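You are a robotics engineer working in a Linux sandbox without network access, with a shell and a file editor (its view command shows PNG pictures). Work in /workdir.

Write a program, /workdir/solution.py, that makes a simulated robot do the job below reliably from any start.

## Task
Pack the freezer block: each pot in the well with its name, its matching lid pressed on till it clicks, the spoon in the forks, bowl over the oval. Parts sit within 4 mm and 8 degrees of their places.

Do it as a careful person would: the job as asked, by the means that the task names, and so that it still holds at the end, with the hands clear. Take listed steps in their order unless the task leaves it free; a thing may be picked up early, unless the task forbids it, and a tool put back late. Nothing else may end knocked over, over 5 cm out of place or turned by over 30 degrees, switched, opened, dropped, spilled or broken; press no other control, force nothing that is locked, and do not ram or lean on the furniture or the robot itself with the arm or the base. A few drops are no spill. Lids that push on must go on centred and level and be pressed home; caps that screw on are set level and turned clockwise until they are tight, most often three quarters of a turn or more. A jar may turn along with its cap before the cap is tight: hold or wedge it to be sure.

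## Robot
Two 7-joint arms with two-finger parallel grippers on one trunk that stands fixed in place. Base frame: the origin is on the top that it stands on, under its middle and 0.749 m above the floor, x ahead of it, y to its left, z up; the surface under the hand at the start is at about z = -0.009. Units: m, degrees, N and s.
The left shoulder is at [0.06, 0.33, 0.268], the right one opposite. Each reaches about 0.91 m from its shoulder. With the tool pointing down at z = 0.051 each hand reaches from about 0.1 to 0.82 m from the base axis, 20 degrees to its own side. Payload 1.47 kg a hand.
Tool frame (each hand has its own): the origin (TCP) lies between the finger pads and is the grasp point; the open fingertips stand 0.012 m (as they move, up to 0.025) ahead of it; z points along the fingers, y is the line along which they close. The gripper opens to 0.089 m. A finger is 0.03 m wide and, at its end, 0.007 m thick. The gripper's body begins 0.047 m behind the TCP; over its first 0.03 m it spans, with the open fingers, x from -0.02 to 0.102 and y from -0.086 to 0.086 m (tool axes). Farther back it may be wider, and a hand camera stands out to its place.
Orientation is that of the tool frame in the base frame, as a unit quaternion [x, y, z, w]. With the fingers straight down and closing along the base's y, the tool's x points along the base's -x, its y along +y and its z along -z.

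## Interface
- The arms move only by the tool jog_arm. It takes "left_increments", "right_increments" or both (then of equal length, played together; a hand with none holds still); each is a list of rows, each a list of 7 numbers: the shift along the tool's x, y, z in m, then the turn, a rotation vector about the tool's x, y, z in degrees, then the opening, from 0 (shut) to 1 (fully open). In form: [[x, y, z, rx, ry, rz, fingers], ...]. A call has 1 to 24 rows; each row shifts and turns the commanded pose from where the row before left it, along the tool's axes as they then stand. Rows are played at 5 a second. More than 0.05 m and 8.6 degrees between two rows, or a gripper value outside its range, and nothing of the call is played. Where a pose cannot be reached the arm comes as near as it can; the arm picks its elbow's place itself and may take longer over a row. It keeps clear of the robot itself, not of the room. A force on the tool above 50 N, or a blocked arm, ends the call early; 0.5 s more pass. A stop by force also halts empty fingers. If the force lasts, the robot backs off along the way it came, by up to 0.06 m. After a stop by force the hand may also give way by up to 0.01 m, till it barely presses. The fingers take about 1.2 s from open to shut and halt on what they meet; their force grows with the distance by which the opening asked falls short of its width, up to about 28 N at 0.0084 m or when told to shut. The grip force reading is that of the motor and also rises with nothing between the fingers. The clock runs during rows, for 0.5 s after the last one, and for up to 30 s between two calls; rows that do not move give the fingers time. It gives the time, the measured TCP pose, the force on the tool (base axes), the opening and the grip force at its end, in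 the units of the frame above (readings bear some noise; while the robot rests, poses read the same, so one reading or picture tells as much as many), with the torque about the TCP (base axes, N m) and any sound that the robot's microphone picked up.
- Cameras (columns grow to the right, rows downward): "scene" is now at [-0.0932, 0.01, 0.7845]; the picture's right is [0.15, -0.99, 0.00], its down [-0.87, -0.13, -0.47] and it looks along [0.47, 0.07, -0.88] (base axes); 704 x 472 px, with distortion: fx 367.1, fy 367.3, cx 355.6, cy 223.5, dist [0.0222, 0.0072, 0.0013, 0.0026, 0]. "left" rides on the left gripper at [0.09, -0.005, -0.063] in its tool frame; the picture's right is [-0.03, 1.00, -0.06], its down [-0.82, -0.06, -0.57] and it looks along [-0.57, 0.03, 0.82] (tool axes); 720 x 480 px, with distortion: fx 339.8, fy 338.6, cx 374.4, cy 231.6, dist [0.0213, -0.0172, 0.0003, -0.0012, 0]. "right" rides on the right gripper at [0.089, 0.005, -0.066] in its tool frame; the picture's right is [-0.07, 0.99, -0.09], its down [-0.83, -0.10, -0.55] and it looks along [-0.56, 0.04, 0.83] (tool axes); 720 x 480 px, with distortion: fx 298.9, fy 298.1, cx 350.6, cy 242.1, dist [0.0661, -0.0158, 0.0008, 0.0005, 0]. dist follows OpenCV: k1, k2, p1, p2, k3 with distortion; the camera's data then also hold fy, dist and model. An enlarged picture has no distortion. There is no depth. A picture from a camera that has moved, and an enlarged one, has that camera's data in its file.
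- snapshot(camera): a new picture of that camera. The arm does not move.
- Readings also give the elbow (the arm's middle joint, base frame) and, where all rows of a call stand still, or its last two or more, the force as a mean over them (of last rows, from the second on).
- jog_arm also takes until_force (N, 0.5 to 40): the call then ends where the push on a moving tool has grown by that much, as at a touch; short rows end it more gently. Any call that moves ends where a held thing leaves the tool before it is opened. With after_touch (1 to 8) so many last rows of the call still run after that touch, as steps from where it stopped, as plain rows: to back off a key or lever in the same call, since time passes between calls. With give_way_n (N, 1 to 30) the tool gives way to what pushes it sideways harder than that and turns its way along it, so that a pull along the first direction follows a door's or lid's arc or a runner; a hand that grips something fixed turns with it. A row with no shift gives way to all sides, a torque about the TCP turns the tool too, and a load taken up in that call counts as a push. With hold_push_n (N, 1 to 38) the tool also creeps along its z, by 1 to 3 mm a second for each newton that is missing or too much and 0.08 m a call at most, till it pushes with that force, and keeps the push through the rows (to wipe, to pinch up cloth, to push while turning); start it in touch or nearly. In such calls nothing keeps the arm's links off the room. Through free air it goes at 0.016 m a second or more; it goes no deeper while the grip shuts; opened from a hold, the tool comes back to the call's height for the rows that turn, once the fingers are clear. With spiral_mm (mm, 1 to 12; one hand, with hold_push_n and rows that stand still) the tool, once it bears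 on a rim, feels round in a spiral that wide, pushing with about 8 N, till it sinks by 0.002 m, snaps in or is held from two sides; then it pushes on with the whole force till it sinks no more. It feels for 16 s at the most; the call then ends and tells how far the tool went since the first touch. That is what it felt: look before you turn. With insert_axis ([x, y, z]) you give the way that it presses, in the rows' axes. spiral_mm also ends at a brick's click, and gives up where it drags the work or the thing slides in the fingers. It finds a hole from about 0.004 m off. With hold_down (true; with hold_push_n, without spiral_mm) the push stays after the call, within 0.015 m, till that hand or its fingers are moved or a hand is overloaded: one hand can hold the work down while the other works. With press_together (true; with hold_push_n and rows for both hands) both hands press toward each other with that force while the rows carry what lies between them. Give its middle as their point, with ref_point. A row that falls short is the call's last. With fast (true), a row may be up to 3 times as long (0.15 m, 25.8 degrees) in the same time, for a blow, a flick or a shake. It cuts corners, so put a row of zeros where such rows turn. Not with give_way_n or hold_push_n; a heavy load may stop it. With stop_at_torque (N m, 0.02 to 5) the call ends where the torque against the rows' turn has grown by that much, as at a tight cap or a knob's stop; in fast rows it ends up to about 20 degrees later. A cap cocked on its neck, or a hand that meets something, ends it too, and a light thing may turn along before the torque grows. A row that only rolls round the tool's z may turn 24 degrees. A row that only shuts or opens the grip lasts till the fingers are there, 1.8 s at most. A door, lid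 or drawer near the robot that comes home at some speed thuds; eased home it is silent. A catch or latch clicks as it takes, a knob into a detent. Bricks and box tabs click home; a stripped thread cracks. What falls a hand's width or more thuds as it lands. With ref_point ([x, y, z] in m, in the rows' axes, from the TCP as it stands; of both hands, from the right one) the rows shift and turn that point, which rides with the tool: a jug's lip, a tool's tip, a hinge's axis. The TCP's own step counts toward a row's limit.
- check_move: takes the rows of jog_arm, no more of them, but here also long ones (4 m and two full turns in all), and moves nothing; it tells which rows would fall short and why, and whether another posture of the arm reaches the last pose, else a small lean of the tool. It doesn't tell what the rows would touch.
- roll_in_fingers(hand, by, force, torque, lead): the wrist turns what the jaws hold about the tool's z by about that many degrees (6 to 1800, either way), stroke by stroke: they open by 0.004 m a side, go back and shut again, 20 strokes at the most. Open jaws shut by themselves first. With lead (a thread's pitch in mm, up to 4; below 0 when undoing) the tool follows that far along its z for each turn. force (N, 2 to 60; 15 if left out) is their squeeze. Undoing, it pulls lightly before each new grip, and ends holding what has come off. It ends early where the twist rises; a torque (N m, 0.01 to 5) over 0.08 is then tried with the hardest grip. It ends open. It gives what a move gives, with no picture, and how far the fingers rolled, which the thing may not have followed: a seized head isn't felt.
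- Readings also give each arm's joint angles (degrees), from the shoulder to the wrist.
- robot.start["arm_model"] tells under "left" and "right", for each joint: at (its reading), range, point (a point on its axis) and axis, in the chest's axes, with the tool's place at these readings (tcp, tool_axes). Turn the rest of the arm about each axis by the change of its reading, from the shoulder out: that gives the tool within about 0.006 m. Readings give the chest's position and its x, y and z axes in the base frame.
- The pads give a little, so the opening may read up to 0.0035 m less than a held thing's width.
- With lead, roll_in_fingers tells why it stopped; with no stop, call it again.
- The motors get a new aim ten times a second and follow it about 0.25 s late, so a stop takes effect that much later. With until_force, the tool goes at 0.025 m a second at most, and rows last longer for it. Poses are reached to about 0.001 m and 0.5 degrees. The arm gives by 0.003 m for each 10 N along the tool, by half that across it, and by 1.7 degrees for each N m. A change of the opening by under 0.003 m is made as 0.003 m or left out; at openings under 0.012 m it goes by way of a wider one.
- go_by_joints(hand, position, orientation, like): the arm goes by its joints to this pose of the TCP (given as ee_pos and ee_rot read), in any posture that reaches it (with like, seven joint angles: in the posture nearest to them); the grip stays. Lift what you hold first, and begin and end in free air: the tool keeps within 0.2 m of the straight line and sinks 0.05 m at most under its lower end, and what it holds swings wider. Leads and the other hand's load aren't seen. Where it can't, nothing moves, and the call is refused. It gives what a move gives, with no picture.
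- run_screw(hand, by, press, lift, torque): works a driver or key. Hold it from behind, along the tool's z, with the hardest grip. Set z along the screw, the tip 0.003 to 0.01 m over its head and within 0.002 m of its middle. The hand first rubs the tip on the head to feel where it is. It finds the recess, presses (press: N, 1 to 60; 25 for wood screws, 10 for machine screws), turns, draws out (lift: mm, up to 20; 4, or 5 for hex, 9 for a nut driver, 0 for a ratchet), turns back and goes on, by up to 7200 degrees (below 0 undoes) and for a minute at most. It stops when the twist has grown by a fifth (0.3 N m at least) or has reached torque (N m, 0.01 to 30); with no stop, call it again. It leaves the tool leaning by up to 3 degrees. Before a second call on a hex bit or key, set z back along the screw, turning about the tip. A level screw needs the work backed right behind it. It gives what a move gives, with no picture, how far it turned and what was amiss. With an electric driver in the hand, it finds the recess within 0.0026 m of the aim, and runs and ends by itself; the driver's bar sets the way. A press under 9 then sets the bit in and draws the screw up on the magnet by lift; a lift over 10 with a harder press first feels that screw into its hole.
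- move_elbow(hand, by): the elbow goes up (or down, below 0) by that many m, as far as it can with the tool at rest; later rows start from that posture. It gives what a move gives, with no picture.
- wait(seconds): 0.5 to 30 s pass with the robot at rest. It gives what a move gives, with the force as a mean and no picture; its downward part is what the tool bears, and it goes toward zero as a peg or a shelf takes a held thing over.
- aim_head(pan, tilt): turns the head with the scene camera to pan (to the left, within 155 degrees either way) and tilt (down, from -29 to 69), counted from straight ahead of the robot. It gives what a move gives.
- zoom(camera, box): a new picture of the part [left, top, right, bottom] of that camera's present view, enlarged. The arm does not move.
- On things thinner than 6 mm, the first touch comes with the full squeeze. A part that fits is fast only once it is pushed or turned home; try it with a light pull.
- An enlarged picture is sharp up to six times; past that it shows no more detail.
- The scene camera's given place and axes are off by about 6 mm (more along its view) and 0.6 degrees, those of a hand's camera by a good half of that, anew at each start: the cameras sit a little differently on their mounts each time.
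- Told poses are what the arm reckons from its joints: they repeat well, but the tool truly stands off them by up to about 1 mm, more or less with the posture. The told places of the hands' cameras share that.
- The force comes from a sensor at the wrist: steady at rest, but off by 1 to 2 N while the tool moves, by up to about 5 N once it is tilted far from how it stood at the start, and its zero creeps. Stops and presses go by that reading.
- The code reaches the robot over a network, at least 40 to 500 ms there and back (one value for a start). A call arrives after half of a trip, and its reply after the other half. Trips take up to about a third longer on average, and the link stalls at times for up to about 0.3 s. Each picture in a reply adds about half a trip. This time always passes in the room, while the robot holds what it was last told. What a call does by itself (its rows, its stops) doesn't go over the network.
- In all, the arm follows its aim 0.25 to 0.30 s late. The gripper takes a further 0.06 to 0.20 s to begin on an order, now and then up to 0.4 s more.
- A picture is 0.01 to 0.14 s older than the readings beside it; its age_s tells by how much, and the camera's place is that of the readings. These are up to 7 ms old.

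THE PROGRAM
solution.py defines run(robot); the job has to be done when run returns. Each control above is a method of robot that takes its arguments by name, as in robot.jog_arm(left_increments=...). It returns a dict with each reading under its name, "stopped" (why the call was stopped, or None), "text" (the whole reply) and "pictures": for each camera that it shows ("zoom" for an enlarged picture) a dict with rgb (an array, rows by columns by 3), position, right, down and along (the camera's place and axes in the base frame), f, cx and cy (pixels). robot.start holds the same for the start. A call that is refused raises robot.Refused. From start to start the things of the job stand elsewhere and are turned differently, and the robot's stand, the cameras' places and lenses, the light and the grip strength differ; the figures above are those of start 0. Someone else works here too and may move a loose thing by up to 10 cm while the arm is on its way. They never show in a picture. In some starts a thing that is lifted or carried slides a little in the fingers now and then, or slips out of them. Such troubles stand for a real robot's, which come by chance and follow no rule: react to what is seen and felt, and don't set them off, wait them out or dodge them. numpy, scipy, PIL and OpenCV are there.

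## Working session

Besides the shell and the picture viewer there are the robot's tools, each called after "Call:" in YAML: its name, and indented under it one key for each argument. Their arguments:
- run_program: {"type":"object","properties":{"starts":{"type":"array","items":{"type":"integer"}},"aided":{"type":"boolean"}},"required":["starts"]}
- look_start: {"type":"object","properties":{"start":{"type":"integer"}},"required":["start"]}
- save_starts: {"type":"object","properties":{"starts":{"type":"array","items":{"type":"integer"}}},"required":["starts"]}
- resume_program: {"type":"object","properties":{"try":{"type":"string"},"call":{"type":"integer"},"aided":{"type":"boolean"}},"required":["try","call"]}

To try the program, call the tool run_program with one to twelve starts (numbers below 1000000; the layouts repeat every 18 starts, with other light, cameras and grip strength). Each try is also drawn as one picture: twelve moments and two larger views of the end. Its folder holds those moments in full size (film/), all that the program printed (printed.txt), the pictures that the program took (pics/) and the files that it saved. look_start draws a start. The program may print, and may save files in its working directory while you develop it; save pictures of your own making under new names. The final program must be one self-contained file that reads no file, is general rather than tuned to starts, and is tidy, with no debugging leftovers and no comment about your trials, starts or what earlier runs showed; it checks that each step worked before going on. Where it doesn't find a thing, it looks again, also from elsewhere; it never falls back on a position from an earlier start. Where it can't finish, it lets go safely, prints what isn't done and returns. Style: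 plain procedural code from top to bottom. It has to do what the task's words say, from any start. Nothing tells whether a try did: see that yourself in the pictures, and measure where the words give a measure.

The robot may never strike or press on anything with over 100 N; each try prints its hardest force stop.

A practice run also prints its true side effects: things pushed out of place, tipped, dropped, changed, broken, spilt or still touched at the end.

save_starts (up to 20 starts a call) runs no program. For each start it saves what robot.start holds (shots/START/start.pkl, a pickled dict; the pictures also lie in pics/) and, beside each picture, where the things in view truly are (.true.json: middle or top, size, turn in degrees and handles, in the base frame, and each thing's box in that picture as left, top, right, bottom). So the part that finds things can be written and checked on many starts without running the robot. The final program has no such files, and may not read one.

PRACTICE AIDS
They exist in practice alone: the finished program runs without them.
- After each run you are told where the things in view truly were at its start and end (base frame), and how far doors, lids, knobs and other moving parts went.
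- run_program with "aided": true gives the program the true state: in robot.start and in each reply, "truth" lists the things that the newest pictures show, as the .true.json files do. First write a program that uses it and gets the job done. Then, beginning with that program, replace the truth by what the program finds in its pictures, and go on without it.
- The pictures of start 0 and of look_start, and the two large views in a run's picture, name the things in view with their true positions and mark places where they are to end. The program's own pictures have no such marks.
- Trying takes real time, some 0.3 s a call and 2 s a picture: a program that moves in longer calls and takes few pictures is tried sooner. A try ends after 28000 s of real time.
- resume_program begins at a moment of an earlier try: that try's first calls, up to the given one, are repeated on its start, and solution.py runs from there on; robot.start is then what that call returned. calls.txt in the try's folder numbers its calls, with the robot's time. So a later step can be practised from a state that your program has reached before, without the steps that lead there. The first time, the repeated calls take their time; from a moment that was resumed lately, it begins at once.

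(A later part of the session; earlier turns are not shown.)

```bash
cd /workdir && cat p1.py
```

```text
"""Pack the freezer block: pots into their wells, lids pressed on, the spoon into the forks.

Poses are 4 x 4 matrices in the base frame. A tool pose has a heading (where its camera side
points) and a lean about the closing axis. Part sizes are nominal and are multiplied by the scale
that is measured on the block. `w` holds the robot and all that is known about the scene.
"""
from itertools import product
from types import SimpleNamespace

import cv2
import numpy as np
from numpy.linalg import inv, norm
from scipy import ndimage
from scipy.optimize import least_squares, linear_sum_assignment
from scipy.sparse import coo_matrix
from scipy.sparse.csgraph import dijkstra
from scipy.spatial.transform import Rotation

MM = 0.001


# ---------------------------------------------------------------------------------- geometry

def pose(point=(0, 0, 0), turn=(0, 0, 0)):
    matrix = np.eye(4)
    matrix[:3, :3] = cv2.Rodrigues(np.radians(np.array(turn, float)))[0]
    matrix[:3, 3] = point
    return matrix


def tool_pose(point, heading, lean=0):
    return pose(point, (0, 0, heading)) @ pose(turn=(180, 0, 0)) @ pose(turn=(0, lean, 0))


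def apply(matrix, points):
    return np.asarray(points) @ matrix[:3, :3].T + matrix[:3, 3]


def raised(matrix, by):
    return pose((0, 0, by)) @ matrix


def turn_between(first, second):
    return Rotation.from_matrix(first[:3, :3].T @ second[:3, :3]).as_rotvec(degrees=True)


def gap_between(first, second):
    return norm(first[:3, 3] - second[:3, 3])


def tilt_of(matrix):
    return np.degrees(np.arccos(np.clip(matrix[2, 2], -1, 1)))


def azimuth(vector):
    return np.degrees(np.arctan2(vector[1], vector[0]))


def direction(degrees):
    return np.stack([np.cos(np.radians(degrees)), np.sin(np.radians(degrees))], -1)


def wrap(degrees):
    return (degrees + 180) % 360 - 180


def lathe(*profile):
    """Points of a round piece from (radius, height) pairs in mm."""
    circle = direction(np.arange(0, 360, 10))
    return np.vstack([np.c_[circle * r, np.full(len(circle), z)] for r, z in profile]) * MM


def box(xs, ys, zs):
    """All points with these coordinates in mm."""
    return np.array(list(product(xs, ys, zs)), float) * MM


# ------------------------------------------------------------------- the parts and the robot

FOODS = {"orange": "carrot", "green": "pea", "purple": "beetroot",
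         "yellow": "pumpkin", "red": "tomato", "brown": "lentil"}
# A colour is a complex number: its angle is the hue, its length the saturation.
COLOURS = {name: saturation * np.exp(1j * np.radians(hue)) for name, hue, saturation in (
    ("red", 4, 0.38), ("orange", 25, 0.36), ("brown", 22, 0.21), ("yellow", 46, 0.31),
    ("green", 115, 0.22), ("purple", -88, 0.17), ("pink", -13, 0.16), ("teal", 188, 0.2))}

# A part is a list of convex pieces about its middle, each with its paint.
SHAPES = {
    "pot": [(lathe((22, -23), (23, -22), (23, -4)), "colour"),
            (lathe((23.1, -4), (23.1, 11)), "label"),
            (lathe((23, 11), (24.9, 13.5), (24.9, 15.5), (22.4, 23)), "colour")],
    "lid": [(lathe((26, -6), (26, 4.5), (25.5, 5.6), (24.5, 6)), "colour")],
    "spoon": [(lathe((7, -6.5), (10.5, -3.5), (12, 1)) * (4 / 3, 1, 1) - (54 * MM, 0, 0), "colour"),
              (box((-39, -20), (-3.3, 3.3), (-3.5, 1.5)), "colour"),
              (np.vstack([box((-20, 70), (-7, 7), (-5, 5)), box((-19, 69), (-5, 5), (-7, 7))]),
               "white")]}
GRIP_WIDTH = {"pot": 50 * MM, "lid": 52 * MM, "spoon": 14 * MM}
GRIP_POINT = {"pot": np.array([0, 0, 14.5 * MM]), "lid": np.zeros(3),
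              "spoon": np.array([25 * MM, 0, 0])}
BOWL, LID_HALF = np.array([-54 * MM, 0, 0]), 6 * MM
# Tilts at which a part that is being turned over may be let go.
PART_TURNS = {"pot": (12, 25, 90), "lid": (20, 45, 85), "spoon": (30, 120)}
# Misfits up to which an outline is clearly, or just about, that of the part.
CLEAR_FIT, LOOSE_FIT = 0.25, 0.45

# The block's frame lies on its top, in the middle of the six wells.
WELLS = box((0, -80, 80), (-41, 41), (0,))
RING_MIDDLE, RING_EDGE = 27.7 * MM, 29.45 * MM
BLOCK_HEIGHT = 24 * MM
BLOCK_TOP = box((-120, 120), (-124, 82), (0,))
FORKS = [box((-10, 0), (-117, -93), (13,)), box((50, 60), (-117, -93), (13,)),
         box((-75, -72), (-114, -96), (13,)), box((72, 75), (-114, -96), (13,))]
CRADLE = np.array([0, -105, 0]) * MM
SEAT_HEIGHT = {"pot": 7 * MM, "lid": 30.2 * MM, "spoon": 7 * MM}
SEAT_DEPTH = {"pot": 16 * MM, "lid": 6 * MM, "spoon": 13 * MM}
SEAT_SLACK = {"pot": 3 * MM, "lid": 2.5 * MM, "spoon": 3 * MM}

SHOULDERS = {"left": np.array([0.06, 0.33, 0.268]), "right": np.array([0.06, -0.33, 0.268])}
SIDE, OTHER = {"left": 1, "right": -1}, {"left": "right", "right": "left"}
WRIST = np.array([0, 0, -0.247])
HAND_BODY = [box((20, 108), (-25, 25), (-47, -90)), box((-38, 38), (-55, 55), (-80, -130)),
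             lathe((48, -150), (55, -247))]
# The foot, plate and pole of the head's stand, then the plate, column and plugs of each arm.
ROBOT_FEET = [lathe((56, 70)), box((-80, 78), (-30, 30), (115,)), box((-40, 15), (-18, 18), (300,))]
ROBOT_FEET += [points + shoulder * (1, 1, 0) for shoulder in SHOULDERS.values() for points in (
    box((-95, 78), (-66, 66), (5,)), lathe((65, 20)), lathe((52, 300)),
    box((-100, 0), (-35, 35), (70,)))]

FULL_WIDTH, PRESS_WIDTH, PLAY, SQUEEZE = 0.0887, 0.014, 0.012, 0.014
LEANS = (0, -10, 10, -20, 20, -27, 32, 45, 60, 70)
HOVER, CARRY_GAP, TALL = 0.16, 0.014, 0.09
ROWS = 24
MAP_CORNER, MAP_SIZE, CELL = np.array([-0.3, -0.9]), (620, 900), 2 * MM


def tip_length(width):
    """How far the fingertips stand ahead of the TCP; the fingers swing on 55 mm links."""
    return np.sqrt(0.055 ** 2 - (width / 2 - 0.0092) ** 2) - 0.0298


def gripper_pieces(width):
    """Convex pieces of the fingers, the knuckles and the palm, in the tool's frame."""
    inner, tip = width / 2 / MM, tip_length(width) / MM
    finger = [np.vstack([box((-16, 16), (inner, inner + 7), (tip, tip - 42)),
                         box((-9, 9), (inner + 12.5,), (tip - 7, tip - 42))]),
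              np.vstack([box((-12, 12), (inner, inner + 13), (tip - 40,)),
                         box((-12, 12), (inner * 0.6, inner * 0.75 + 50), (tip - 66, tip - 76))])]
    palm = box((-20, 20), (-48, 48), (-47, -77))
    return finger + [piece * (1, -1, 1) for piece in finger] + [palm]


def map_points(height):
    """The middles of the cells of a map of the table, at this height."""
    flat = np.moveaxis(np.indices(MAP_SIZE), 0, -1) * CELL + MAP_CORNER
    return np.dstack([flat, np.full(MAP_SIZE, height)])


def cells_of(points):
    cells = np.rint((points[:, :2] - MAP_CORNER) / CELL).astype(int)
    return tuple(np.clip(cells, 0, np.subtract(MAP_SIZE, 1)).T)


def pieces_of(w, thing, place=None):
    place = thing.pose if place is None else place
    return [apply(place, points * w.scale) for points, _ in SHAPES[thing.kind]]


def seat_of(w, thing):
    """The pose in which the thing is to end."""
    point = CRADLE if thing.kind == "spoon" else w.wells[thing.colour]
    return w.block @ pose((point + (0, 0, SEAT_HEIGHT[thing.kind])) * w.scale)


def located(w):
    return [thing for thing in w.things if thing.pose is not None]


# ---------------------------------------------------------------------------------- pictures

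def call(w, name, **arguments):
    reply = getattr(w.robot, name)(**arguments)
    if "left_ee_pos" in reply:
        w.reading = reply
    if any(sound in str(reply.get("heard")) for sound in ("snap", "click")):
        w.clicked = True
    return reply


def measured(w, hand):
    turn = Rotation.from_quat(w.reading[hand + "_ee_rot"]).as_rotvec(degrees=True)
    return pose(w.reading[hand + "_ee_pos"], turn)


def project(view, points):
    local = (np.asarray(points) - view.pose[:3, 3]) @ view.pose[:3, :3]
    return local[..., :2] / np.maximum(local[..., 2:], 0.01) * view.focal + view.centre


def back_project(view, pixels, height):
    """The points at this height that the pixels show."""
    flat = (np.asarray(pixels) - view.centre) / view.focal
    rays = flat @ view.pose[:3, :2].T + view.pose[:3, 2]
    return view.pose[:3, 3] + rays * (height - view.pose[2, 3]) / np.minimum(rays[..., 2:], -0.01)


def sample(image, pixels, border=0):
    pixels = np.clip(pixels, -9, 9999).astype(np.float32)
    return cv2.remap(image, pixels, None, cv2.INTER_LINEAR, borderValue=border)


def fill(image, pixels, value=1.0):
    outline = cv2.convexHull(np.round(np.clip(pixels, -9999, 9999)).astype(np.int32))
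    cv2.fillConvexPoly(image, outline, float(value))


def grown(image, radius):
    size = 2 * int(round(radius)) + 1
    return cv2.dilate(image, cv2.getStructuringElement(cv2.MORPH_ELLIPSE, (size, size)))


def silhouette(view, pieces, margin):
    """Where the pieces show in the picture, widened by the margin."""
    image = np.zeros(view.rgb.shape[:2], np.float32)
    spread = np.vstack([np.eye(3), -np.eye(3)]) * margin
    for points in pieces:
        fill(image, project(view, (points[:, None] + spread).reshape(-1, 3)))
    return image


def chroma_of(rgb):
    return rgb @ np.exp(2j * np.pi / 3 * np.arange(3)) / (rgb.sum(-1) + 20)


def median_colour(chroma):
    return np.median(chroma.real) + 1j * np.median(chroma.imag)


def colour_cost(seen, name):
    ratio = seen / COLOURS[name] + 1e-6
    return (np.angle(ratio, deg=True) / 9) ** 2 + (np.log(abs(ratio)) / 0.25) ** 2


def make_view(w, camera, picture):
    """A white-balanced pinhole picture, with a mask of what the gripper hides."""
    axes = Rotation.from_matrix(np.array([picture[k] for k in ("right", "down", "along")]).T)
    told = pose(picture["position"], axes.as_rotvec(degrees=True))
    focal = np.array([picture["f"], picture.get("fy", picture["f"])])
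    centre = np.array([picture["cx"], picture["cy"]]) - 0.5
    matrix = np.array([[focal[0], 0, centre[0]], [0, focal[1], centre[1]], [0, 0, 1]])
    distortion = np.array(picture.get("dist", np.zeros(5)), float)
    rgb = cv2.GaussianBlur(picture["rgb"].astype(np.float32), (0, 0), 0.7)
    some = rgb[::4, ::4].reshape(-1, 3)
    grey = some[(abs(chroma_of(some)) < 0.09) & (some.min(1) > 20) & (some.max(1) < 245)]
    if len(grey):
        rgb /= np.median(grey / grey.mean(1, keepdims=True), 0)
    view = SimpleNamespace(camera=camera, told=told, pose=told @ w.mount[camera], focal=focal,
                           centre=centre, rgb=cv2.undistort(rgb, matrix, distortion))
    view.hidden = np.float32(cv2.undistort(np.ones_like(rgb[..., 0]), matrix, distortion) < 0.99)
    if camera in SHOULDERS:
        tool, pieces = measured(w, camera), gripper_pieces(w.reading[camera + "_width"])
        gripper = silhouette(view, [apply(tool, points) for points in pieces], 0.8 * MM)
        view.hidden = np.maximum(view.hidden, gripper)
    return view


def look(w, camera):
    return make_view(w, camera, call(w, "snapshot", camera=camera)["pictures"][camera])


def look_closer(w, view, point, radius):
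    """An enlarged picture of what lies within the radius of a point."""
    size = np.array(view.rgb.shape[1::-1])
    share = 2 * radius * view.focal[1] / apply(inv(view.pose), point)[2] / size[1]
    half = size * np.clip(share, 1 / 6, 0.9) / 2
    middle = np.clip(project(view, point), half, size - half)
    corners = [int(value) for value in (*(middle - half), *(middle + half))]
    reply = call(w, "zoom", camera=view.camera, box=corners)
    return make_view(w, view.camera, reply["pictures"]["zoom"])


# ------------------------------------------------------------------------- finding the block

def search_block(view, near):
    """The pose and scale at which a white top with six coloured rings best fits the picture."""
    height = BLOCK_HEIGHT if near is None else near[2, 3]
    yaws = np.arange(0, 360, 2) if near is None else azimuth(near[:, 0]) + np.arange(-6, 7, 2)
    rgb = sample(view.rgb * (1 - view.hidden[..., None]), project(view, map_points(height)))
    white = np.clip(rgb.mean(-1) / np.percentile(view.rgb, 97) / 0.6, 0, 1)
    colour = np.float32(np.clip(abs(chroma_of(rgb)) / 0.08, 0, 1))
    distance = norm(np.mgrid[-22:23, -22:23], axis=0) * CELL
    inside, ring, around = (band / band.sum() for band in (
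        np.exp(-((distance - radius) / 0.003) ** 2) for radius in (0.016, RING_MIDDLE, 0.038)))
    rings = cv2.filter2D(colour, -1, ring - inside - around / 2) * cv2.filter2D(white, -1, around)
    peaks = np.argwhere(rings == ndimage.maximum_filter(rings, 15))
    peaks = peaks[np.argsort(-rings[tuple(peaks.T)])[:20]]
    border = np.vstack([box((-112, 112), (-100, -20, 60), (0,)), box((-95, 95), (-116, 75), (0,))])
    marks = np.vstack([WELLS, border, 1.25 * border - 0.25 * border.mean(0)])
    best = (-np.inf, None, None)
    for yaw, scale in product(yaws, np.arange(0.88, 1.15, 0.02)):
        offsets = apply(pose(turn=(0, 0, yaw)), marks * scale)[:, :2] / CELL
        middles = (peaks[:, None] - offsets[:len(WELLS)]).reshape(-1, 2)
        wells, on, off = np.split((middles[:, None] + offsets)[..., ::-1], (len(WELLS), -len(border)), 1)
        scores = (3 * sample(rings, wells).clip(0, 0.3).mean(1)
                  + (sample(white, on) - sample(white, off)).mean(1))
        if scores.max() > best[0]:
            middle = middles[scores.argmax()] * CELL + MAP_CORNER
            best = (scores.max(), pose((*middle, height), (0, 0, yaw)), scale)
    return best[1:]


def ring_edges(view, covered, block, scale, reach):
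    """Pixels on the rings' outer edges, the well of each, and how many could have been seen."""
    spokes = np.tile(lathe((1000, 0)), (len(WELLS), 1))
    wells = np.repeat(np.arange(len(WELLS)), len(spokes) // len(WELLS))
    step, pad = 0.1 * MM, 17
    radii = RING_EDGE * scale + np.arange(-reach - pad * step, reach + pad * step, step)
    points = WELLS[wells, None] * scale + spokes[:, None] * radii[:, None]
    pixels = project(view, apply(block, points))
    rgb = ndimage.gaussian_filter1d(sample(view.rgb, pixels), 3, axis=1)
    pale, saturation, blocked = rgb.min(-1), abs(chroma_of(rgb)), sample(covered, pixels, 1) > 0
    rows = np.arange(len(wells))
    edge = np.gradient(pale, axis=1)[:, pad:-pad].argmax(1) + pad
    inner, outer = (rows, edge - pad), (rows, edge + pad)
    free = ~blocked[inner] & ~blocked[outer]
    good = free & (pale[outer] > 1.15 * pale[inner]) & (saturation[inner] > saturation[outer] + 0.02)
    return SimpleNamespace(pixels=pixels[rows, edge][good], wells=wells[good], free=free.sum(),
                           colours=chroma_of(rgb[inner])[good])


def ring_errors(view, edges, block, scale):
    """How far each edge pixel lies off its ring, in mm."""
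    points = apply(inv(block), back_project(view, edges.pixels, block[2, 3]))
    return (norm(points - WELLS[edges.wells] * scale, axis=1) - RING_EDGE * scale) / MM


def refine_block(w, view, block, scale, reaches):
    """The block's pose and ring edges from a first guess, or None if the rings are not there."""
    others = [points for thing in located(w) for points in pieces_of(w, thing)]
    above = [np.maximum(points, (-9, -9, block[2, 3])) for points in others]
    covered = np.maximum(view.hidden, silhouette(view, above, 1.5 * MM))
    change = np.zeros(4)

    def changed(x):
        return block @ pose(x[:3] * MM, (0, 0, x[3]))

    for reach in reaches:
        edges = ring_edges(view, covered, changed(change), scale, reach * MM)
        if len(edges.wells) < 20:
            return None
        change = least_squares(lambda x: np.r_[ring_errors(view, edges, changed(x), scale), x / 4],
                               change, loss="cauchy", f_scale=reach / 5).x
    close = abs(ring_errors(view, edges, changed(change), scale)) < 0.8
    return (changed(change), edges) if close.sum() > max(20, 0.45 * edges.free) else None


def spot_block(w, view):
    """The block's pose, scale and ring edges in one picture, wherever it stands, or None."""
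    guess, scale = search_block(view, w.block)
    found = refine_block(w, view, guess, scale, (8, 5, 3, 2, 2))
    if found is None:
        return None
    block, edges = found
    stretch = (guess[2, 3] - view.pose[2, 3]) / (block[2, 3] - view.pose[2, 3])
    block[:3, 3] = view.pose[:3, 3] + (block[:3, 3] - view.pose[:3, 3]) * stretch
    return block, scale * stretch, edges


def adjust_cameras(w, sightings):
    """Solve for the block's pose and scale and for how each camera sits on its mount."""
    block, cameras = w.block, list(w.mount)
    spread = np.concatenate([np.repeat((6, 0.6) if c == "scene" else (4, 0.4), 3) for c in cameras])

    def errors(x):
        w.block, w.scale = block @ pose(x[:3] * MM, (0, 0, x[3])), x[4] / 100
        for camera, offset in zip(cameras, x[5:].reshape(-1, 6)):
            w.mount[camera] = pose(offset[:3] * MM, offset[3:])
        for view, _ in sightings:
            view.pose = view.told @ w.mount[view.camera]
        rings = [ring_errors(view, edges, w.block, w.scale) for view, edges in sightings]
        return np.r_[np.arctan(np.concatenate(rings)), 2 * x[5:] / spread]

    start = np.r_[0, 0, 0, 0, 100 * w.scale, np.zeros(len(spread))]
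    errors(least_squares(errors, start).x)
    w.table = w.block[2, 3] - BLOCK_HEIGHT * w.scale
    return all(np.median(abs(ring_errors(*seen, w.block, w.scale))) < 1.2 for seen in sightings)


def name_wells(w, sightings):
    """Match each food with the well whose ring has its colour."""
    wells = np.concatenate([edges.wells for _, edges in sightings])
    colours = np.concatenate([edges.colours for _, edges in sightings])
    seen = [median_colour(colours[wells == index]) for index in range(len(WELLS))]
    costs = np.nan_to_num([[colour_cost(colour, name) for colour in seen] for name in FOODS])
    w.wells = dict(zip(FOODS, WELLS[linear_sum_assignment(costs)[1]]))


# ------------------------------------------------------------------------- finding the parts

def cut_patch(w, view, thing, place, margin, size):
    """A small square view of the thing: +1 where its colour shows and -1 on a white handle."""
    radius = norm(np.vstack(pieces_of(w, thing, np.eye(4))), axis=1).max() + margin
    ray = apply(inv(view.pose), place[:3, 3])
    turn = Rotation.align_vectors([ray], [(0, 0, 1)])[0].as_rotvec(degrees=True)
    patch = SimpleNamespace(pose=view.pose @ pose(turn=turn), centre=(size - 1) / 2,
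                            focal=size / 2 * norm(ray) / radius)
    fine = (np.dstack(np.meshgrid(*[np.arange(3 * size)] * 2)) - 1) / 3
    rays = np.dstack([(fine - patch.centre) / patch.focal, np.ones(fine.shape[:2])])
    pixels = project(view, apply(patch.pose, rays))
    rgb = cv2.GaussianBlur(sample(view.rgb, pixels), (0, 0), 0.8)
    chroma, tint = chroma_of(rgb), thing.tint

    def alike(name):
        return abs(np.angle(COLOURS[name] / tint, deg=True)) < 16

    others = [points for other in located(w) for points in pieces_of(w, other) if other is not thing
              and (alike(other.colour) or gap_between(other.pose, view.pose) < norm(ray))]
    unknown = sample(np.maximum(view.hidden, silhouette(view, others, 1.5 * MM)), pixels, 1)
    on_block = apply(inv(w.block), back_project(view, pixels, w.block[2, 3])) / w.scale
    for name in filter(alike, w.wells):
        unknown[abs(norm(on_block - w.wells[name], axis=-1) - RING_MIDDLE) < 2.7 * MM] = 1

    middle = norm(rays[..., :2], axis=-1) * norm(ray) < radius - margin
    own = middle & (unknown == 0) & (abs(chroma) > 0.09) & (abs(chroma - tint) < 0.04 + abs(tint) / 4)
    if own.any():
        tint = median_colour(chroma[own])
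    ratio = chroma / tint
    target = (np.clip((ratio.real - 0.35) / 0.25, 0, 1) * np.clip((2.1 - ratio.real) / 0.3, 0, 1)
              * np.clip((0.095 - abs(ratio.imag * tint)) / 0.03, 0, 1))
    dark = np.zeros_like(target)
    if thing.kind == "spoon" and own.any():
        bright = rgb.min(-1)
        ground = ndimage.grey_opening(np.where(unknown > 0, 255, bright), int(size * 0.05 / radius))
        dark = 1.0 * (ground < 0.5 * np.median(rgb[own].max(-1)))
        target -= np.clip((bright / (ground + 4) - 1.5) / 0.4, 0, 1) * (abs(chroma) < 0.07) * dark
    patch.target, patch.weight, patch.dark = (
        cv2.resize(np.float32(image), (size, size), interpolation=cv2.INTER_AREA).ravel()
        for image in (target, 1 - unknown, dark))
    patch.pixels = fine[1::3, 1::3].reshape(-1, 2)
    return patch


def render(w, patch, thing, place, softness):
    """What the patch would show with the thing at this place."""
    pieces = pieces_of(w, thing, place)
    if norm((apply(inv(w.block), place[:3, 3]) - WELLS * w.scale)[:, :2], axis=1).min() < 0.015:
        pieces = [np.maximum(points, (-9, -9, w.block[2, 3] - 2 * MM)) for points in pieces]
    image = np.zeros(len(patch.pixels))
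    paints = [{"colour": 1, "label": 0, "white": -patch.dark}[p] for _, p in SHAPES[thing.kind]]
    for index in np.argsort([-norm(points.mean(0) - patch.pose[:3, 3]) for points in pieces]):
        corners = project(patch, pieces[index])
        corners = corners[cv2.convexHull(np.float32(corners), returnPoints=False).ravel()]
        normals = (np.roll(corners, -1, 0) - corners)[:, ::-1] * (1, -1)
        normals /= norm(normals, axis=1, keepdims=True) + 1e-12
        outside = (normals @ patch.pixels.T - (normals * corners).sum(1)[:, None]).max(0)
        image += (paints[index] - image) * np.clip(0.5 - outside / softness, 0, 1)
    return image


def fit_pose(w, thing, views, place, freedoms, stiffness=0.02, fine=True):
    """Move the thing along the freedoms (rows: mm and degrees) until its outline fits the views.

    Gives the pose and the misfit, which is the share of the thing's area that does not agree.
    """
    freedoms, change = np.asarray(freedoms, float), np.zeros(len(freedoms))

    def changed(x):
        twist = x @ freedoms
        return pose(place[:3, 3] + twist[:3] * MM, twist[3:]) @ pose(-place[:3, 3]) @ place

    def errors(x):
        images = [(render(w, p, thing, changed(x), softness) - p.target) * p.weight for p in patches]
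        return np.concatenate(images + [stiffness * x])

    for margin, size, softness in ((0.018, 32, 2.5), (0.007, 64, 1.3))[:1 + fine]:
        size += size // 2 * (thing.kind == "spoon")
        patches = [cut_patch(w, view, thing, changed(change), margin, size) for view in views]
        change = least_squares(errors, change, x_scale=4, ftol=2e-4, max_nfev=20).x
    wrong = area = 0
    for patch in patches:
        image = render(w, patch, thing, changed(change), softness)
        near = grown(abs(image).reshape(size, size), size / 12).ravel()
        wrong += (abs(image - patch.target) * near) @ patch.weight
        area += abs(image) @ patch.weight
    return changed(change), (wrong + 5) / (area + 5)


SLIDING, ANY_WAY = np.eye(6)[[0, 1, 5]], np.diag([1, 1, 1, 3, 3, 3])


def fit_on_table(w, thing, view, pixel):
    """The upright pose on the table that best explains the coloured spot at this pixel."""
    heights = np.vstack(pieces_of(w, thing, np.eye(4)))[:, 2]
    middle = w.table - heights.min()
    point = (*back_project(view, pixel, middle + 0.7 * heights.max())[:2], middle)
    place = pose(point)
    if thing.kind == "spoon":
        patch = cut_patch(w, view, thing, place, 0.06, 80)
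        place = min((pose(point, (0, 0, yaw)) @ pose(-BOWL * w.scale) for yaw in range(0, 360, 5)),
                    key=lambda p: (render(w, patch, thing, p, 2) - patch.target) ** 2 @ patch.weight)
    return fit_pose(w, thing, [view], place, SLIDING)


def stray_colour(w, view, known):
    """A mask of the colour within the arms' reach that the known things don't account for."""
    chroma = chroma_of(view.rgb)
    mask = (abs(chroma) > 0.1) & (abs(np.angle(chroma / COLOURS["teal"], deg=True)) > 48)
    pieces = [points for thing in known for points in pieces_of(w, thing)]
    mask &= np.maximum(view.hidden, silhouette(view, pieces, 6 * MM)) == 0
    points = back_project(view, np.argwhere(mask)[:, ::-1], w.table)
    mask[mask] = np.min([norm((points - s)[:, :2], axis=1) for s in SHOULDERS.values()], 0) < 0.82
    return np.uint8(mask)


def take_spot(w, view, mask):
    """Take the thickest spot out of the mask and give its pixel; None if only slivers are left."""
    thickness = cv2.distanceTransform(np.pad(mask, 1), cv2.DIST_L2, 5)[1:-1, 1:-1]
    _, radius, _, pixel = cv2.minMaxLoc(thickness)
    depth = apply(inv(view.pose), back_project(view, pixel, w.table))[2]
    cv2.circle(mask, pixel, int(1.5 * radius + 1), 0, -1)
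    return np.array(pixel) if radius * depth / view.focal[0] > 6 * MM and radius > 1.9 else None


def sight_things(w, view, known):
    """Describe each stray coloured spot: its colour, and how well each kind of part fits it."""
    mask, sightings = stray_colour(w, view, known), []
    for _ in range(30):
        pixel = take_spot(w, view, mask)
        if pixel is None:
            break
        point = back_project(view, pixel, w.table + 0.02)
        core, around = (chroma_of(sample(view.rgb, project(view, point + lathe((r, 0)))[None]))
                        for r in (4, 60))
        tint = median_colour(core)
        if np.median(abs(around)) > 0.08 or min(colour_cost(tint, name) for name in COLOURS) > 16:
            continue
        close = look_closer(w, view, point, 0.15) if view.camera == "scene" else view
        seen = SimpleNamespace(tint=tint, fits={})
        for seen.kind in ("pot", "lid") + ("spoon",) * int(colour_cost(tint, "pink") < 16):
            seen.fits[seen.kind] = fit_on_table(w, seen, close, project(close, point))
        seen.kind = min(seen.fits, key=lambda kind: seen.fits[kind][1])
        seen.pose, seen.misfit = seen.fits[seen.kind]
        inside = chroma_of(close.rgb[silhouette(close, pieces_of(w, seen), 0) > close.hidden])
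        inside = inside[abs(inside - tint) < 0.6 * abs(tint)]
        if len(inside):
            seen.tint = median_colour(inside)
            mask[silhouette(view, pieces_of(w, seen), 6 * MM) > 0] = 0
            sightings.append(seen)
    return sightings
```

```bash
cd /workdir && sed -n 1,370p p2.py
```

```text
def shows(w, view, thing):
    """Whether the thing's colour is seen where the thing is believed to be."""
    chroma = chroma_of(view.rgb[silhouette(view, pieces_of(w, thing), 0) > view.hidden])
    return np.sum(abs(chroma - thing.tint) < 0.6 * abs(thing.tint)) > 0.12 * len(chroma)


def note_bare_table(w, view):
    """Add to the map of where the table is known to go on, free of anything large."""
    pixels = project(view, map_points(w.table))
    visible = sample(view.hidden, pixels, 1) == 0
    if not (visible & w.bare).any():
        return
    brightness = cv2.GaussianBlur(sample(view.rgb.max(-1), pixels), (0, 0), 3)
    level = np.percentile(brightness[visible & w.bare], 25)
    alike = np.uint8(visible & (brightness < 1.6 * level))
    regions = ndimage.label(grown(1 - grown(1 - alike, 8), 8) | w.bare)[0]
    joined = np.uint8(np.isin(regions, np.unique(regions[w.bare])))
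    w.bare = grown(1 - grown(joined, 22), 22) == 0


def survey(w, views):
    """Go through the views until each missing part is matched with a stray coloured spot.

    A part that has left its place and is clearly seen elsewhere is given its new place too.
    """
    sightings, matches, wanted = [], [], None
    for view in views:
        if wanted is None:
            wanted = [thing for thing in w.things if thing is not w.held
                      and (thing.pose is None or not shows(w, view, thing))]
        clear = [seen for seen in sightings if seen.misfit < CLEAR_FIT]
        fresh = sight_things(w, view, located(w) + w.clutter + clear)
        ranked, sightings = sorted(sightings + fresh, key=lambda seen: seen.misfit), []
        for seen in ranked:
            if all(gap_between(seen.pose, other.pose) > 0.04 for other in sightings):
                sightings.append(seen)
        costs = np.full((len(wanted), len(sightings)), 40.0)
        for (row, thing), (column, seen) in product(enumerate(wanted), enumerate(sightings)):
            misfit = seen.fits.get(thing.kind, (None, np.inf))[1]
            if misfit < (np.inf if thing.pose is None else CLEAR_FIT):
                costs[row, column] = min(40, colour_cost(seen.tint, thing.colour)
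                                         + 30 * np.tanh(2 * misfit) + 15 * (thing.pose is not None))
        matches = [(wanted[row], sightings[column]) for row, column
                   in zip(*linear_sum_assignment(costs)) if costs[row, column] < 40]
        settled = [thing for thing, seen in matches if thing.pose is None
                   and (thing.tumbled or seen.fits[thing.kind][1] < CLEAR_FIT)]
        if len(settled) + len(located(w)) == len(w.things):
            break
    for thing, seen in matches:
        thing.pose, misfit = seen.fits[thing.kind]
        thing.tumbled, thing.packed = thing.tumbled or misfit > CLEAR_FIT, False
        thing.tint = thing.tint if thing.tumbled else seen.tint


def follow_block(w, view):
    """Update the block's pose, and with it that of the packed parts; False if it is not seen."""
    found = refine_block(w, view, w.block, w.scale, (4, 2, 1.5))
    if found is None:
        found = spot_block(w, view)
        found = found and refine_block(w, view, found[0], w.scale, (3, 2, 1.5))
    if found is None or abs(found[0][2, 3] - w.block[2, 3]) > 0.01:
        return False
    block = found[0]
    block[:3, 3] = back_project(view, project(view, block[:3, 3]), w.block[2, 3])
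    for thing in located(w):
        if thing.packed:
            thing.pose = block @ inv(w.block) @ thing.pose
    w.block = block
    return True


# ------------------------------------------------------------------------------------ moving

def polar_of(hand, tool):
    """A tool pose as its arm sees it: the wrist's bearing and distance, height, twist and tilt."""
    wrist = apply(tool, WRIST) - SHOULDERS[hand]
    heading = azimuth(tool[:, 1]) + 90
    tilt = turn_between(tool_pose((0, 0, 0), heading), tool)
    return np.r_[azimuth(wrist), norm(wrist[:2]), tool[2, 3], wrap(heading - azimuth(wrist)), tilt]


def from_polar(hand, bearing, distance, height, twist, *tilt):
    tool = tool_pose((0, 0, height), bearing + twist) @ pose(turn=tilt)
    tool[:2, 3] = (SHOULDERS[hand] - apply(tool, WRIST))[:2] + distance * direction(bearing)
    return tool


def blend(first, second, share):
    between = first @ pose(turn=share * turn_between(first, second))
    between[:3, 3] += share * (second - first)[:3, 3]
    return between


def rows_through(w, hand, poses):
    rows = [[*(inv(first) @ second)[:3, 3], *turn_between(first, second), w.opening[hand]]
            for first, second in zip(poses, poses[1:])]
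    return {hand + "_increments": np.round(rows, 7).tolist()}


def in_reach(w, hand, *paths):
    poses = [w.aim[hand]]
    for path in paths:
        picks = np.linspace(0, len(path) - 1, min(len(path), ROWS // len(paths)))
        poses += [path[round(index)] for index in picks]
    try:
        return "fall short" not in call(w, "check_move", **rows_through(w, hand, poses))["text"]
    except w.robot.Refused:
        return False


def move(w, hand, goals, step=0.048, **options):
    """Move in straight lines through the goals; True if the hand got there without a stop."""
    poses = [w.aim[hand]]
    for goal in goals:
        start = poses[-1]
        count = int(max(gap_between(start, goal) / step, norm(turn_between(start, goal)) / 8.5)) + 1
        poses += [blend(start, goal, (index + 1) / count) for index in range(count)]
    for first in range(0, len(poses) - 1, ROWS - 1):
        part = poses[first:first + ROWS]
        reply = call(w, "jog_arm", **rows_through(w, hand, part + part[-1:]), **options)
        off = gap_between(part[-1], measured(w, hand))
        trusted = off < 1.2 * MM and not reply["stopped"] and "give_way_n" not in options
        w.aim[hand] = blend(part[-1], measured(w, hand), 0.3 if trusted else 1)
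        if reply["stopped"] or off > 0.012:
            return False
    return True


def set_fingers(w, hand, width):
    opening = float(np.clip(width / FULL_WIDTH, 0, 1))
    if opening != w.opening[hand]:
        w.opening[hand] = opening
        move(w, hand, [w.aim[hand]])


def rise(w, hand, height):
    """Go straight up until the TCP is at least this high above the table."""
    missing = w.table + height - w.aim[hand][2, 3]
    return missing < 3 * MM or move(w, hand, [raised(w.aim[hand], missing)], step=0.025)


def swing(w, hand, goal):
    """The way to the goal round the shoulder, above the table and clear of the head's stand."""
    ends = np.array([polar_of(hand, tool) for tool in (w.aim[hand], goal)])
    ends[:, 2] = np.maximum(ends[:, 2], w.table + HOVER)
    bearing, distance, height, twist, *tilt = ends[1] - ends[0]
    length = norm([np.radians(bearing) * ends[:, 1].max(), distance, height])
    path = np.linspace(*ends, int(max(length / 0.04, norm([bearing + twist, *tilt]) / 8)) + 2)
    room = np.interp(-SIDE[hand] * path[:, 0], (78, 95, 115, 135), (0.8, 0.205, 0.205, 0.3))
    path[:, 1] = np.minimum(path[:, 1], room)
    return [from_polar(hand, *values) for values in path] + [goal]


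def lookout(hand, bearing=20):
    """A high pose, out of the other arm's way, from which the hand's camera overlooks the table."""
    return from_polar(hand, SIDE[hand] * bearing, 0.22, 0.6, 0, 0, 22, 0)


def park(w, hand):
    if gap_between(w.aim[hand], lookout(hand)) > 0.02:
        move(w, hand, swing(w, hand, lookout(hand)))


def travel(w, hand, goal):
    """Park the other arm and bring this hand to the goal, if it can be reached."""
    park(w, OTHER[hand])
    path = swing(w, hand, goal)
    return in_reach(w, hand, path) and move(w, hand, path)


def overviews(w):
    """Pictures of the whole table from ever more places."""
    for hand in SHOULDERS:
        park(w, hand)
    for camera, bearing in [("scene", None), *product(SHOULDERS, [20]), *product(SHOULDERS, [-65, 70])]:
        if camera == "scene" or travel(w, camera, lookout(camera, bearing)):
            view = look(w, camera)
            note_bare_table(w, view)
            yield view


# ---------------------------------------------------------------------------------- planning

def ramp(value, easy, limit):
    """A cost that is 0 up to `easy`, 1 at `limit` and infinite beyond it."""
    share = max(0, (value - easy) / (limit - easy))
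    return share ** 2 if share <= 1 else np.inf


def strain(hand, tool):
    """How awkward a tool pose is for the arm."""
    bearing, distance, _, twist, *tilt = polar_of(hand, tool)
    from_other = norm((apply(tool, WRIST) - SHOULDERS[OTHER[hand]])[:2])
    return (3 * ramp(distance, 0.32, 0.198) + 3 * ramp(distance, 0.58, 0.69)
            + 2 * ramp(from_other, 0.25, 0.19) + 2 * ramp(abs(twist), 0, 162)
            + 2 * ramp(-SIDE[hand] * bearing * (distance > 0.3), 75, 90) + ramp(abs(bearing), 90, 165)
            + ramp(tool[:2, 2] @ direction(bearing), 0.5, 0.8) + norm(tilt) / 15)


def surface_points(pieces):
    """Points spread over convex pieces."""
    shares = np.linspace(0, 1, 9)[:, None, None, None]
    points = [(piece[::1 + len(piece) // 40, None] * shares + piece * (1 - shares)).reshape(-1, 3)
              for piece in pieces]
    points = np.vstack([*pieces, *points])
    return points[np.unique(np.round(points / 0.009), axis=0, return_index=True)[1]]


def hand_points(width, play):
    """Points of the whole hand, with the fingers at this width and opened by the play."""
    fingers = [np.vstack(pair) for pair in zip(gripper_pieces(width), gripper_pieces(width + play))]
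    return np.vstack([*fingers, surface_points(fingers + HAND_BODY)])


def height_maps(w, *spared):
    """Heights of all that stands on the table, but for the spared parts, with growing margins."""
    solids = ROBOT_FEET + [apply(w.block, points * w.scale) for points in [BLOCK_TOP] + FORKS]
    for thing in located(w):
        if not any(thing is other for other in spared):
            solids.extend(pieces_of(w, thing))
    maps = [np.full(MAP_SIZE, w.table, np.float32)]
    for points in sorted(solids, key=lambda points: points[:, 2].max()):
        fill(maps[0], np.transpose(cells_of(points)[::-1]), points[:, 2].max())
    for radius in (1, 2, 2, 4):
        maps.append(grown(maps[-1], radius))
    return np.array(maps[1:])


def room_for(w, thing):
    """The hand's shape, and the height maps that count for gripping, carrying and seating a thing."""
    def maps_at(place):
        under = [other for other in located(w) if norm((other.pose - place)[:2, 3]) < 0.012]
        return height_maps(w, thing, *under)

    return SimpleNamespace(body=hand_points(GRIP_WIDTH[thing.kind] * w.scale, PLAY),
                           gripping=maps_at(thing.pose), carrying=height_maps(w, thing),
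                           seating=maps_at(seat_of(w, thing)))


def overlap(maps, points):
    """How far the points would have to be raised to clear each map."""
    return (maps[(..., *cells_of(points))] - points[:, 2]).max(-1)


def pose_cost(w, maps, body, hand, tool):
    """The arm's strain, plus a cost for a hand that is near things or over unknown ground."""
    cost = strain(hand, tool)
    if cost < np.inf:
        points = apply(tool, body)
        cost += np.where(overlap(maps, points) > 0, (np.inf, 5, 2, 0.7), 0).sum()
        cost += 6 * np.sqrt(1 - w.bare[cells_of(points)].mean())
    return cost


def best_few(options, count):
    """The cheapest of these (cost, tool pose, ...) that differ from each other."""
    chosen = []
    for option in sorted(options, key=lambda option: option[0]):
        if option[0] == np.inf or len(chosen) == count:
            break
        if all(norm(turn_between(option[1], other[1])) > 35 or gap_between(option[1], other[1]) > 0.06
               for other in chosen):
            chosen.append(option)
    return chosen


def grasps_of(w, thing, lean):
    """Tool poses that close across the thing's axis on its grip point."""
    axis = thing.pose[:3, 0 if thing.kind == "spoon" else 2]
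    headings = range(0, 360, 10) if norm(axis[:2]) < 0.12 else azimuth(axis) + np.array([0, 180])
    width, point = GRIP_WIDTH[thing.kind] * w.scale, GRIP_POINT[thing.kind] * w.scale
    sideways = 0 if thing.kind == "pot" else np.clip(0.4 * lean, -10, 10) * MM
    floor = np.vstack(pieces_of(w, thing))[:, 2].min() + 2 * MM
    for heading in headings:
        tool = tool_pose(apply(thing.pose, point), heading, lean)
        tool = tool @ pose((sideways, 0, 9 * MM - tip_length(width)))
        yield raised(tool, max(0, floor - apply(tool, gripper_pieces(width)[0])[:, 2].min()))


def free_spot(w, room, hand, thing):
    """A place on the table, near the thing and the block, to set the thing down for a new grip."""
    points = map_points(w.table)
    space = ndimage.distance_transform_edt(w.bare & (room.carrying[0] < w.table + MM)) * CELL
    seat = seat_of(w, thing)
    cost = 30 * np.maximum(0, 0.1 + 0.02 * thing.tumbled - space)
    cost += sum(norm(points - place[:3, 3], axis=-1) for place in (thing.pose, seat))
    placer = min(SHOULDERS, key=lambda arm: abs(norm((seat[:3, 3] - SHOULDERS[arm])[:2]) - 0.43))
    for arm in {hand, placer}:
        distance = norm((points - SHOULDERS[arm])[..., :2], axis=-1)
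        from_other = norm((points - SHOULDERS[OTHER[arm]])[..., :2], axis=-1)
        cost += 30 * (np.maximum(0, abs(distance - 0.44) - 0.17) + np.maximum(0, 0.23 - from_other))
    return points[np.unravel_index(cost.argmin(), MAP_SIZE)]


def places_for(w, room, hand, thing, held, spot):
    """The best few (cost, tool pose, in the seat?) at which to let go of the held thing.

    A thing that lies on another face is set down upright, or as far turned that way as the
    wrist allows.
    """
    seat, seats, stops = seat_of(w, thing), [], []
    for yaw in [0] if thing.kind == "spoon" else range(0, 360, 15):
        tool = seat @ pose(turn=(0, 0, yaw)) @ inv(held)
        cost = pose_cost(w, room.seating, room.body, hand, tool) + 6 * ramp(tilt_of(tool), 170, 146)
        seats.append((cost, tool, True))
    axis = np.array([1, 0, 0]) if thing.kind == "spoon" else held[1, :3]
    slant = 180 - tilt_of(held)
    remaining = [0] + [sign * tilt for tilt in PART_TURNS[thing.kind] for sign in (1, -1) if tilt < slant - 20]
    for yaw, tilt in product(range(0, 360, 30), remaining):
        place = pose(spot, (0, 0, azimuth(seat[:, 0]) + yaw)) @ pose(turn=tilt * axis)
        tool = raised(place, w.table - np.vstack(pieces_of(w, thing, place))[:, 2].min()) @ inv(held)
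        fall = max(0, w.table + MM - apply(tool, room.body)[:, 2].min())
        cost = 10 + abs(tilt) / 8 + 6 * ramp(fall, 0, 0.012) + (thing.kind == "spoon") * abs(wrap(yaw)) / 60
        tool = raised(tool, fall)
        stops.append((cost + pose_cost(w, room.carrying, room.body, hand, tool), tool, False))
    return best_few(seats, 3) + best_few(stops, 3)


def carry_path(w, room, hand, thing, held, start, goal):
    """A low way for the loaded hand, round what stands on the table, to just above the goal."""
    coarse = 5
    points = map_points(w.table)[::coarse, ::coarse]
    heights = room.carrying[1, ::coarse, ::coarse] - w.table
    cost = 1 + 200 * grown(heights, 7 if thing.kind == "spoon" else 5) + 60 * grown(heights * (heights > TALL), 10)
    cost += 10 * grown(np.float32(~w.bare[::coarse, ::coarse]), 5)
    for shoulder in SHOULDERS.values():
        cost += 3000 * np.maximum(0, 0.215 - norm((points - shoulder)[..., :2], axis=-1))
    nodes = np.arange(cost.size).reshape(cost.shape)
    moves = [(0, 1), (1, 0), (1, 1), (1, -1), (1, 2), (2, 1), (1, -2), (2, -1)]
    here = np.tile(nodes[2:-2, 2:-2].ravel(), len(moves))
    offsets = np.repeat(moves, len(here) // len(moves), axis=0)
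    there = here + offsets @ (cost.shape[1], 1)
    weights = (cost.flat[here] + cost.flat[there]) * norm(offsets, axis=1)
    first, last = (norm(points - tool[:3, 3], axis=-1).argmin() for tool in (start, goal))
    graph = coo_matrix((weights, (here, there)), shape=(cost.size, cost.size))
    onward = dijkstra(graph, directed=False, indices=last, return_predecessors=True)[1]
    route = [first]
    while onward[route[-1]] >= 0:
        route.append(onward[route[-1]])
    route = np.vstack([start[:3, 3], points.reshape(-1, 3)[route[1:-1]], goal[:3, 3]])[:, :2]
    along = np.r_[0, np.cumsum(norm(np.diff(route, axis=0), axis=1))]
    ends = polar_of(hand, start), polar_of(hand, goal)
    bearing, _, _, twist, *tilt = ends[1] - ends[0]
    load = np.vstack([room.body, surface_points(pieces_of(w, thing, held))])
    path = []
    for share in np.linspace(0, 1, int(max(along[-1] / 0.022, norm([bearing + twist, *tilt]) / 8)) + 2):
        path.append(from_polar(hand, *(ends[0] + share * (ends[1] - ends[0]))))
        path[-1][:3, 3] = *(np.interp(share * along[-1], along, values) for values in route.T), 0
    ground = np.where(room.carrying[2] > w.table + TALL, room.carrying[0], room.carrying[2])
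    needed = np.array([overlap(ground, apply(tool, load)) for tool in path]) + CARRY_GAP
    needed = ndimage.grey_dilation(needed, structure=np.array([-0.03, -0.015, 0, 0, 0, -0.015, -0.03]))
    return [raised(tool, height) for tool, height in zip(path, needed)] if needed.max() < 0.2 else None


def plan_pick(w, thing):
    """The hand and grasp with which the thing can best be taken on its way, or None."""
    room, plans = room_for(w, thing), []
    for hand in SHOULDERS:
        spot = free_spot(w, room, hand, thing)
        for lean in LEANS:
            grasps = [(pose_cost(w, room.gripping, room.body, hand, tool)
                       + sum(norm(turn_between(tool, tried)) < 25 for tried in thing.tried), tool)
                      for tool in grasps_of(w, thing, lean)]
            for cost, grasp in best_few(grasps, 2):
                held = inv(grasp) @ thing.pose
                plans += [(cost + more, hand, grasp, held, goal)
                          for more, goal, _ in places_for(w, room, hand, thing, held, spot)]
    for _, hand, grasp, held, goal in sorted(plans, key=lambda plan: plan[0])[:80]:
```

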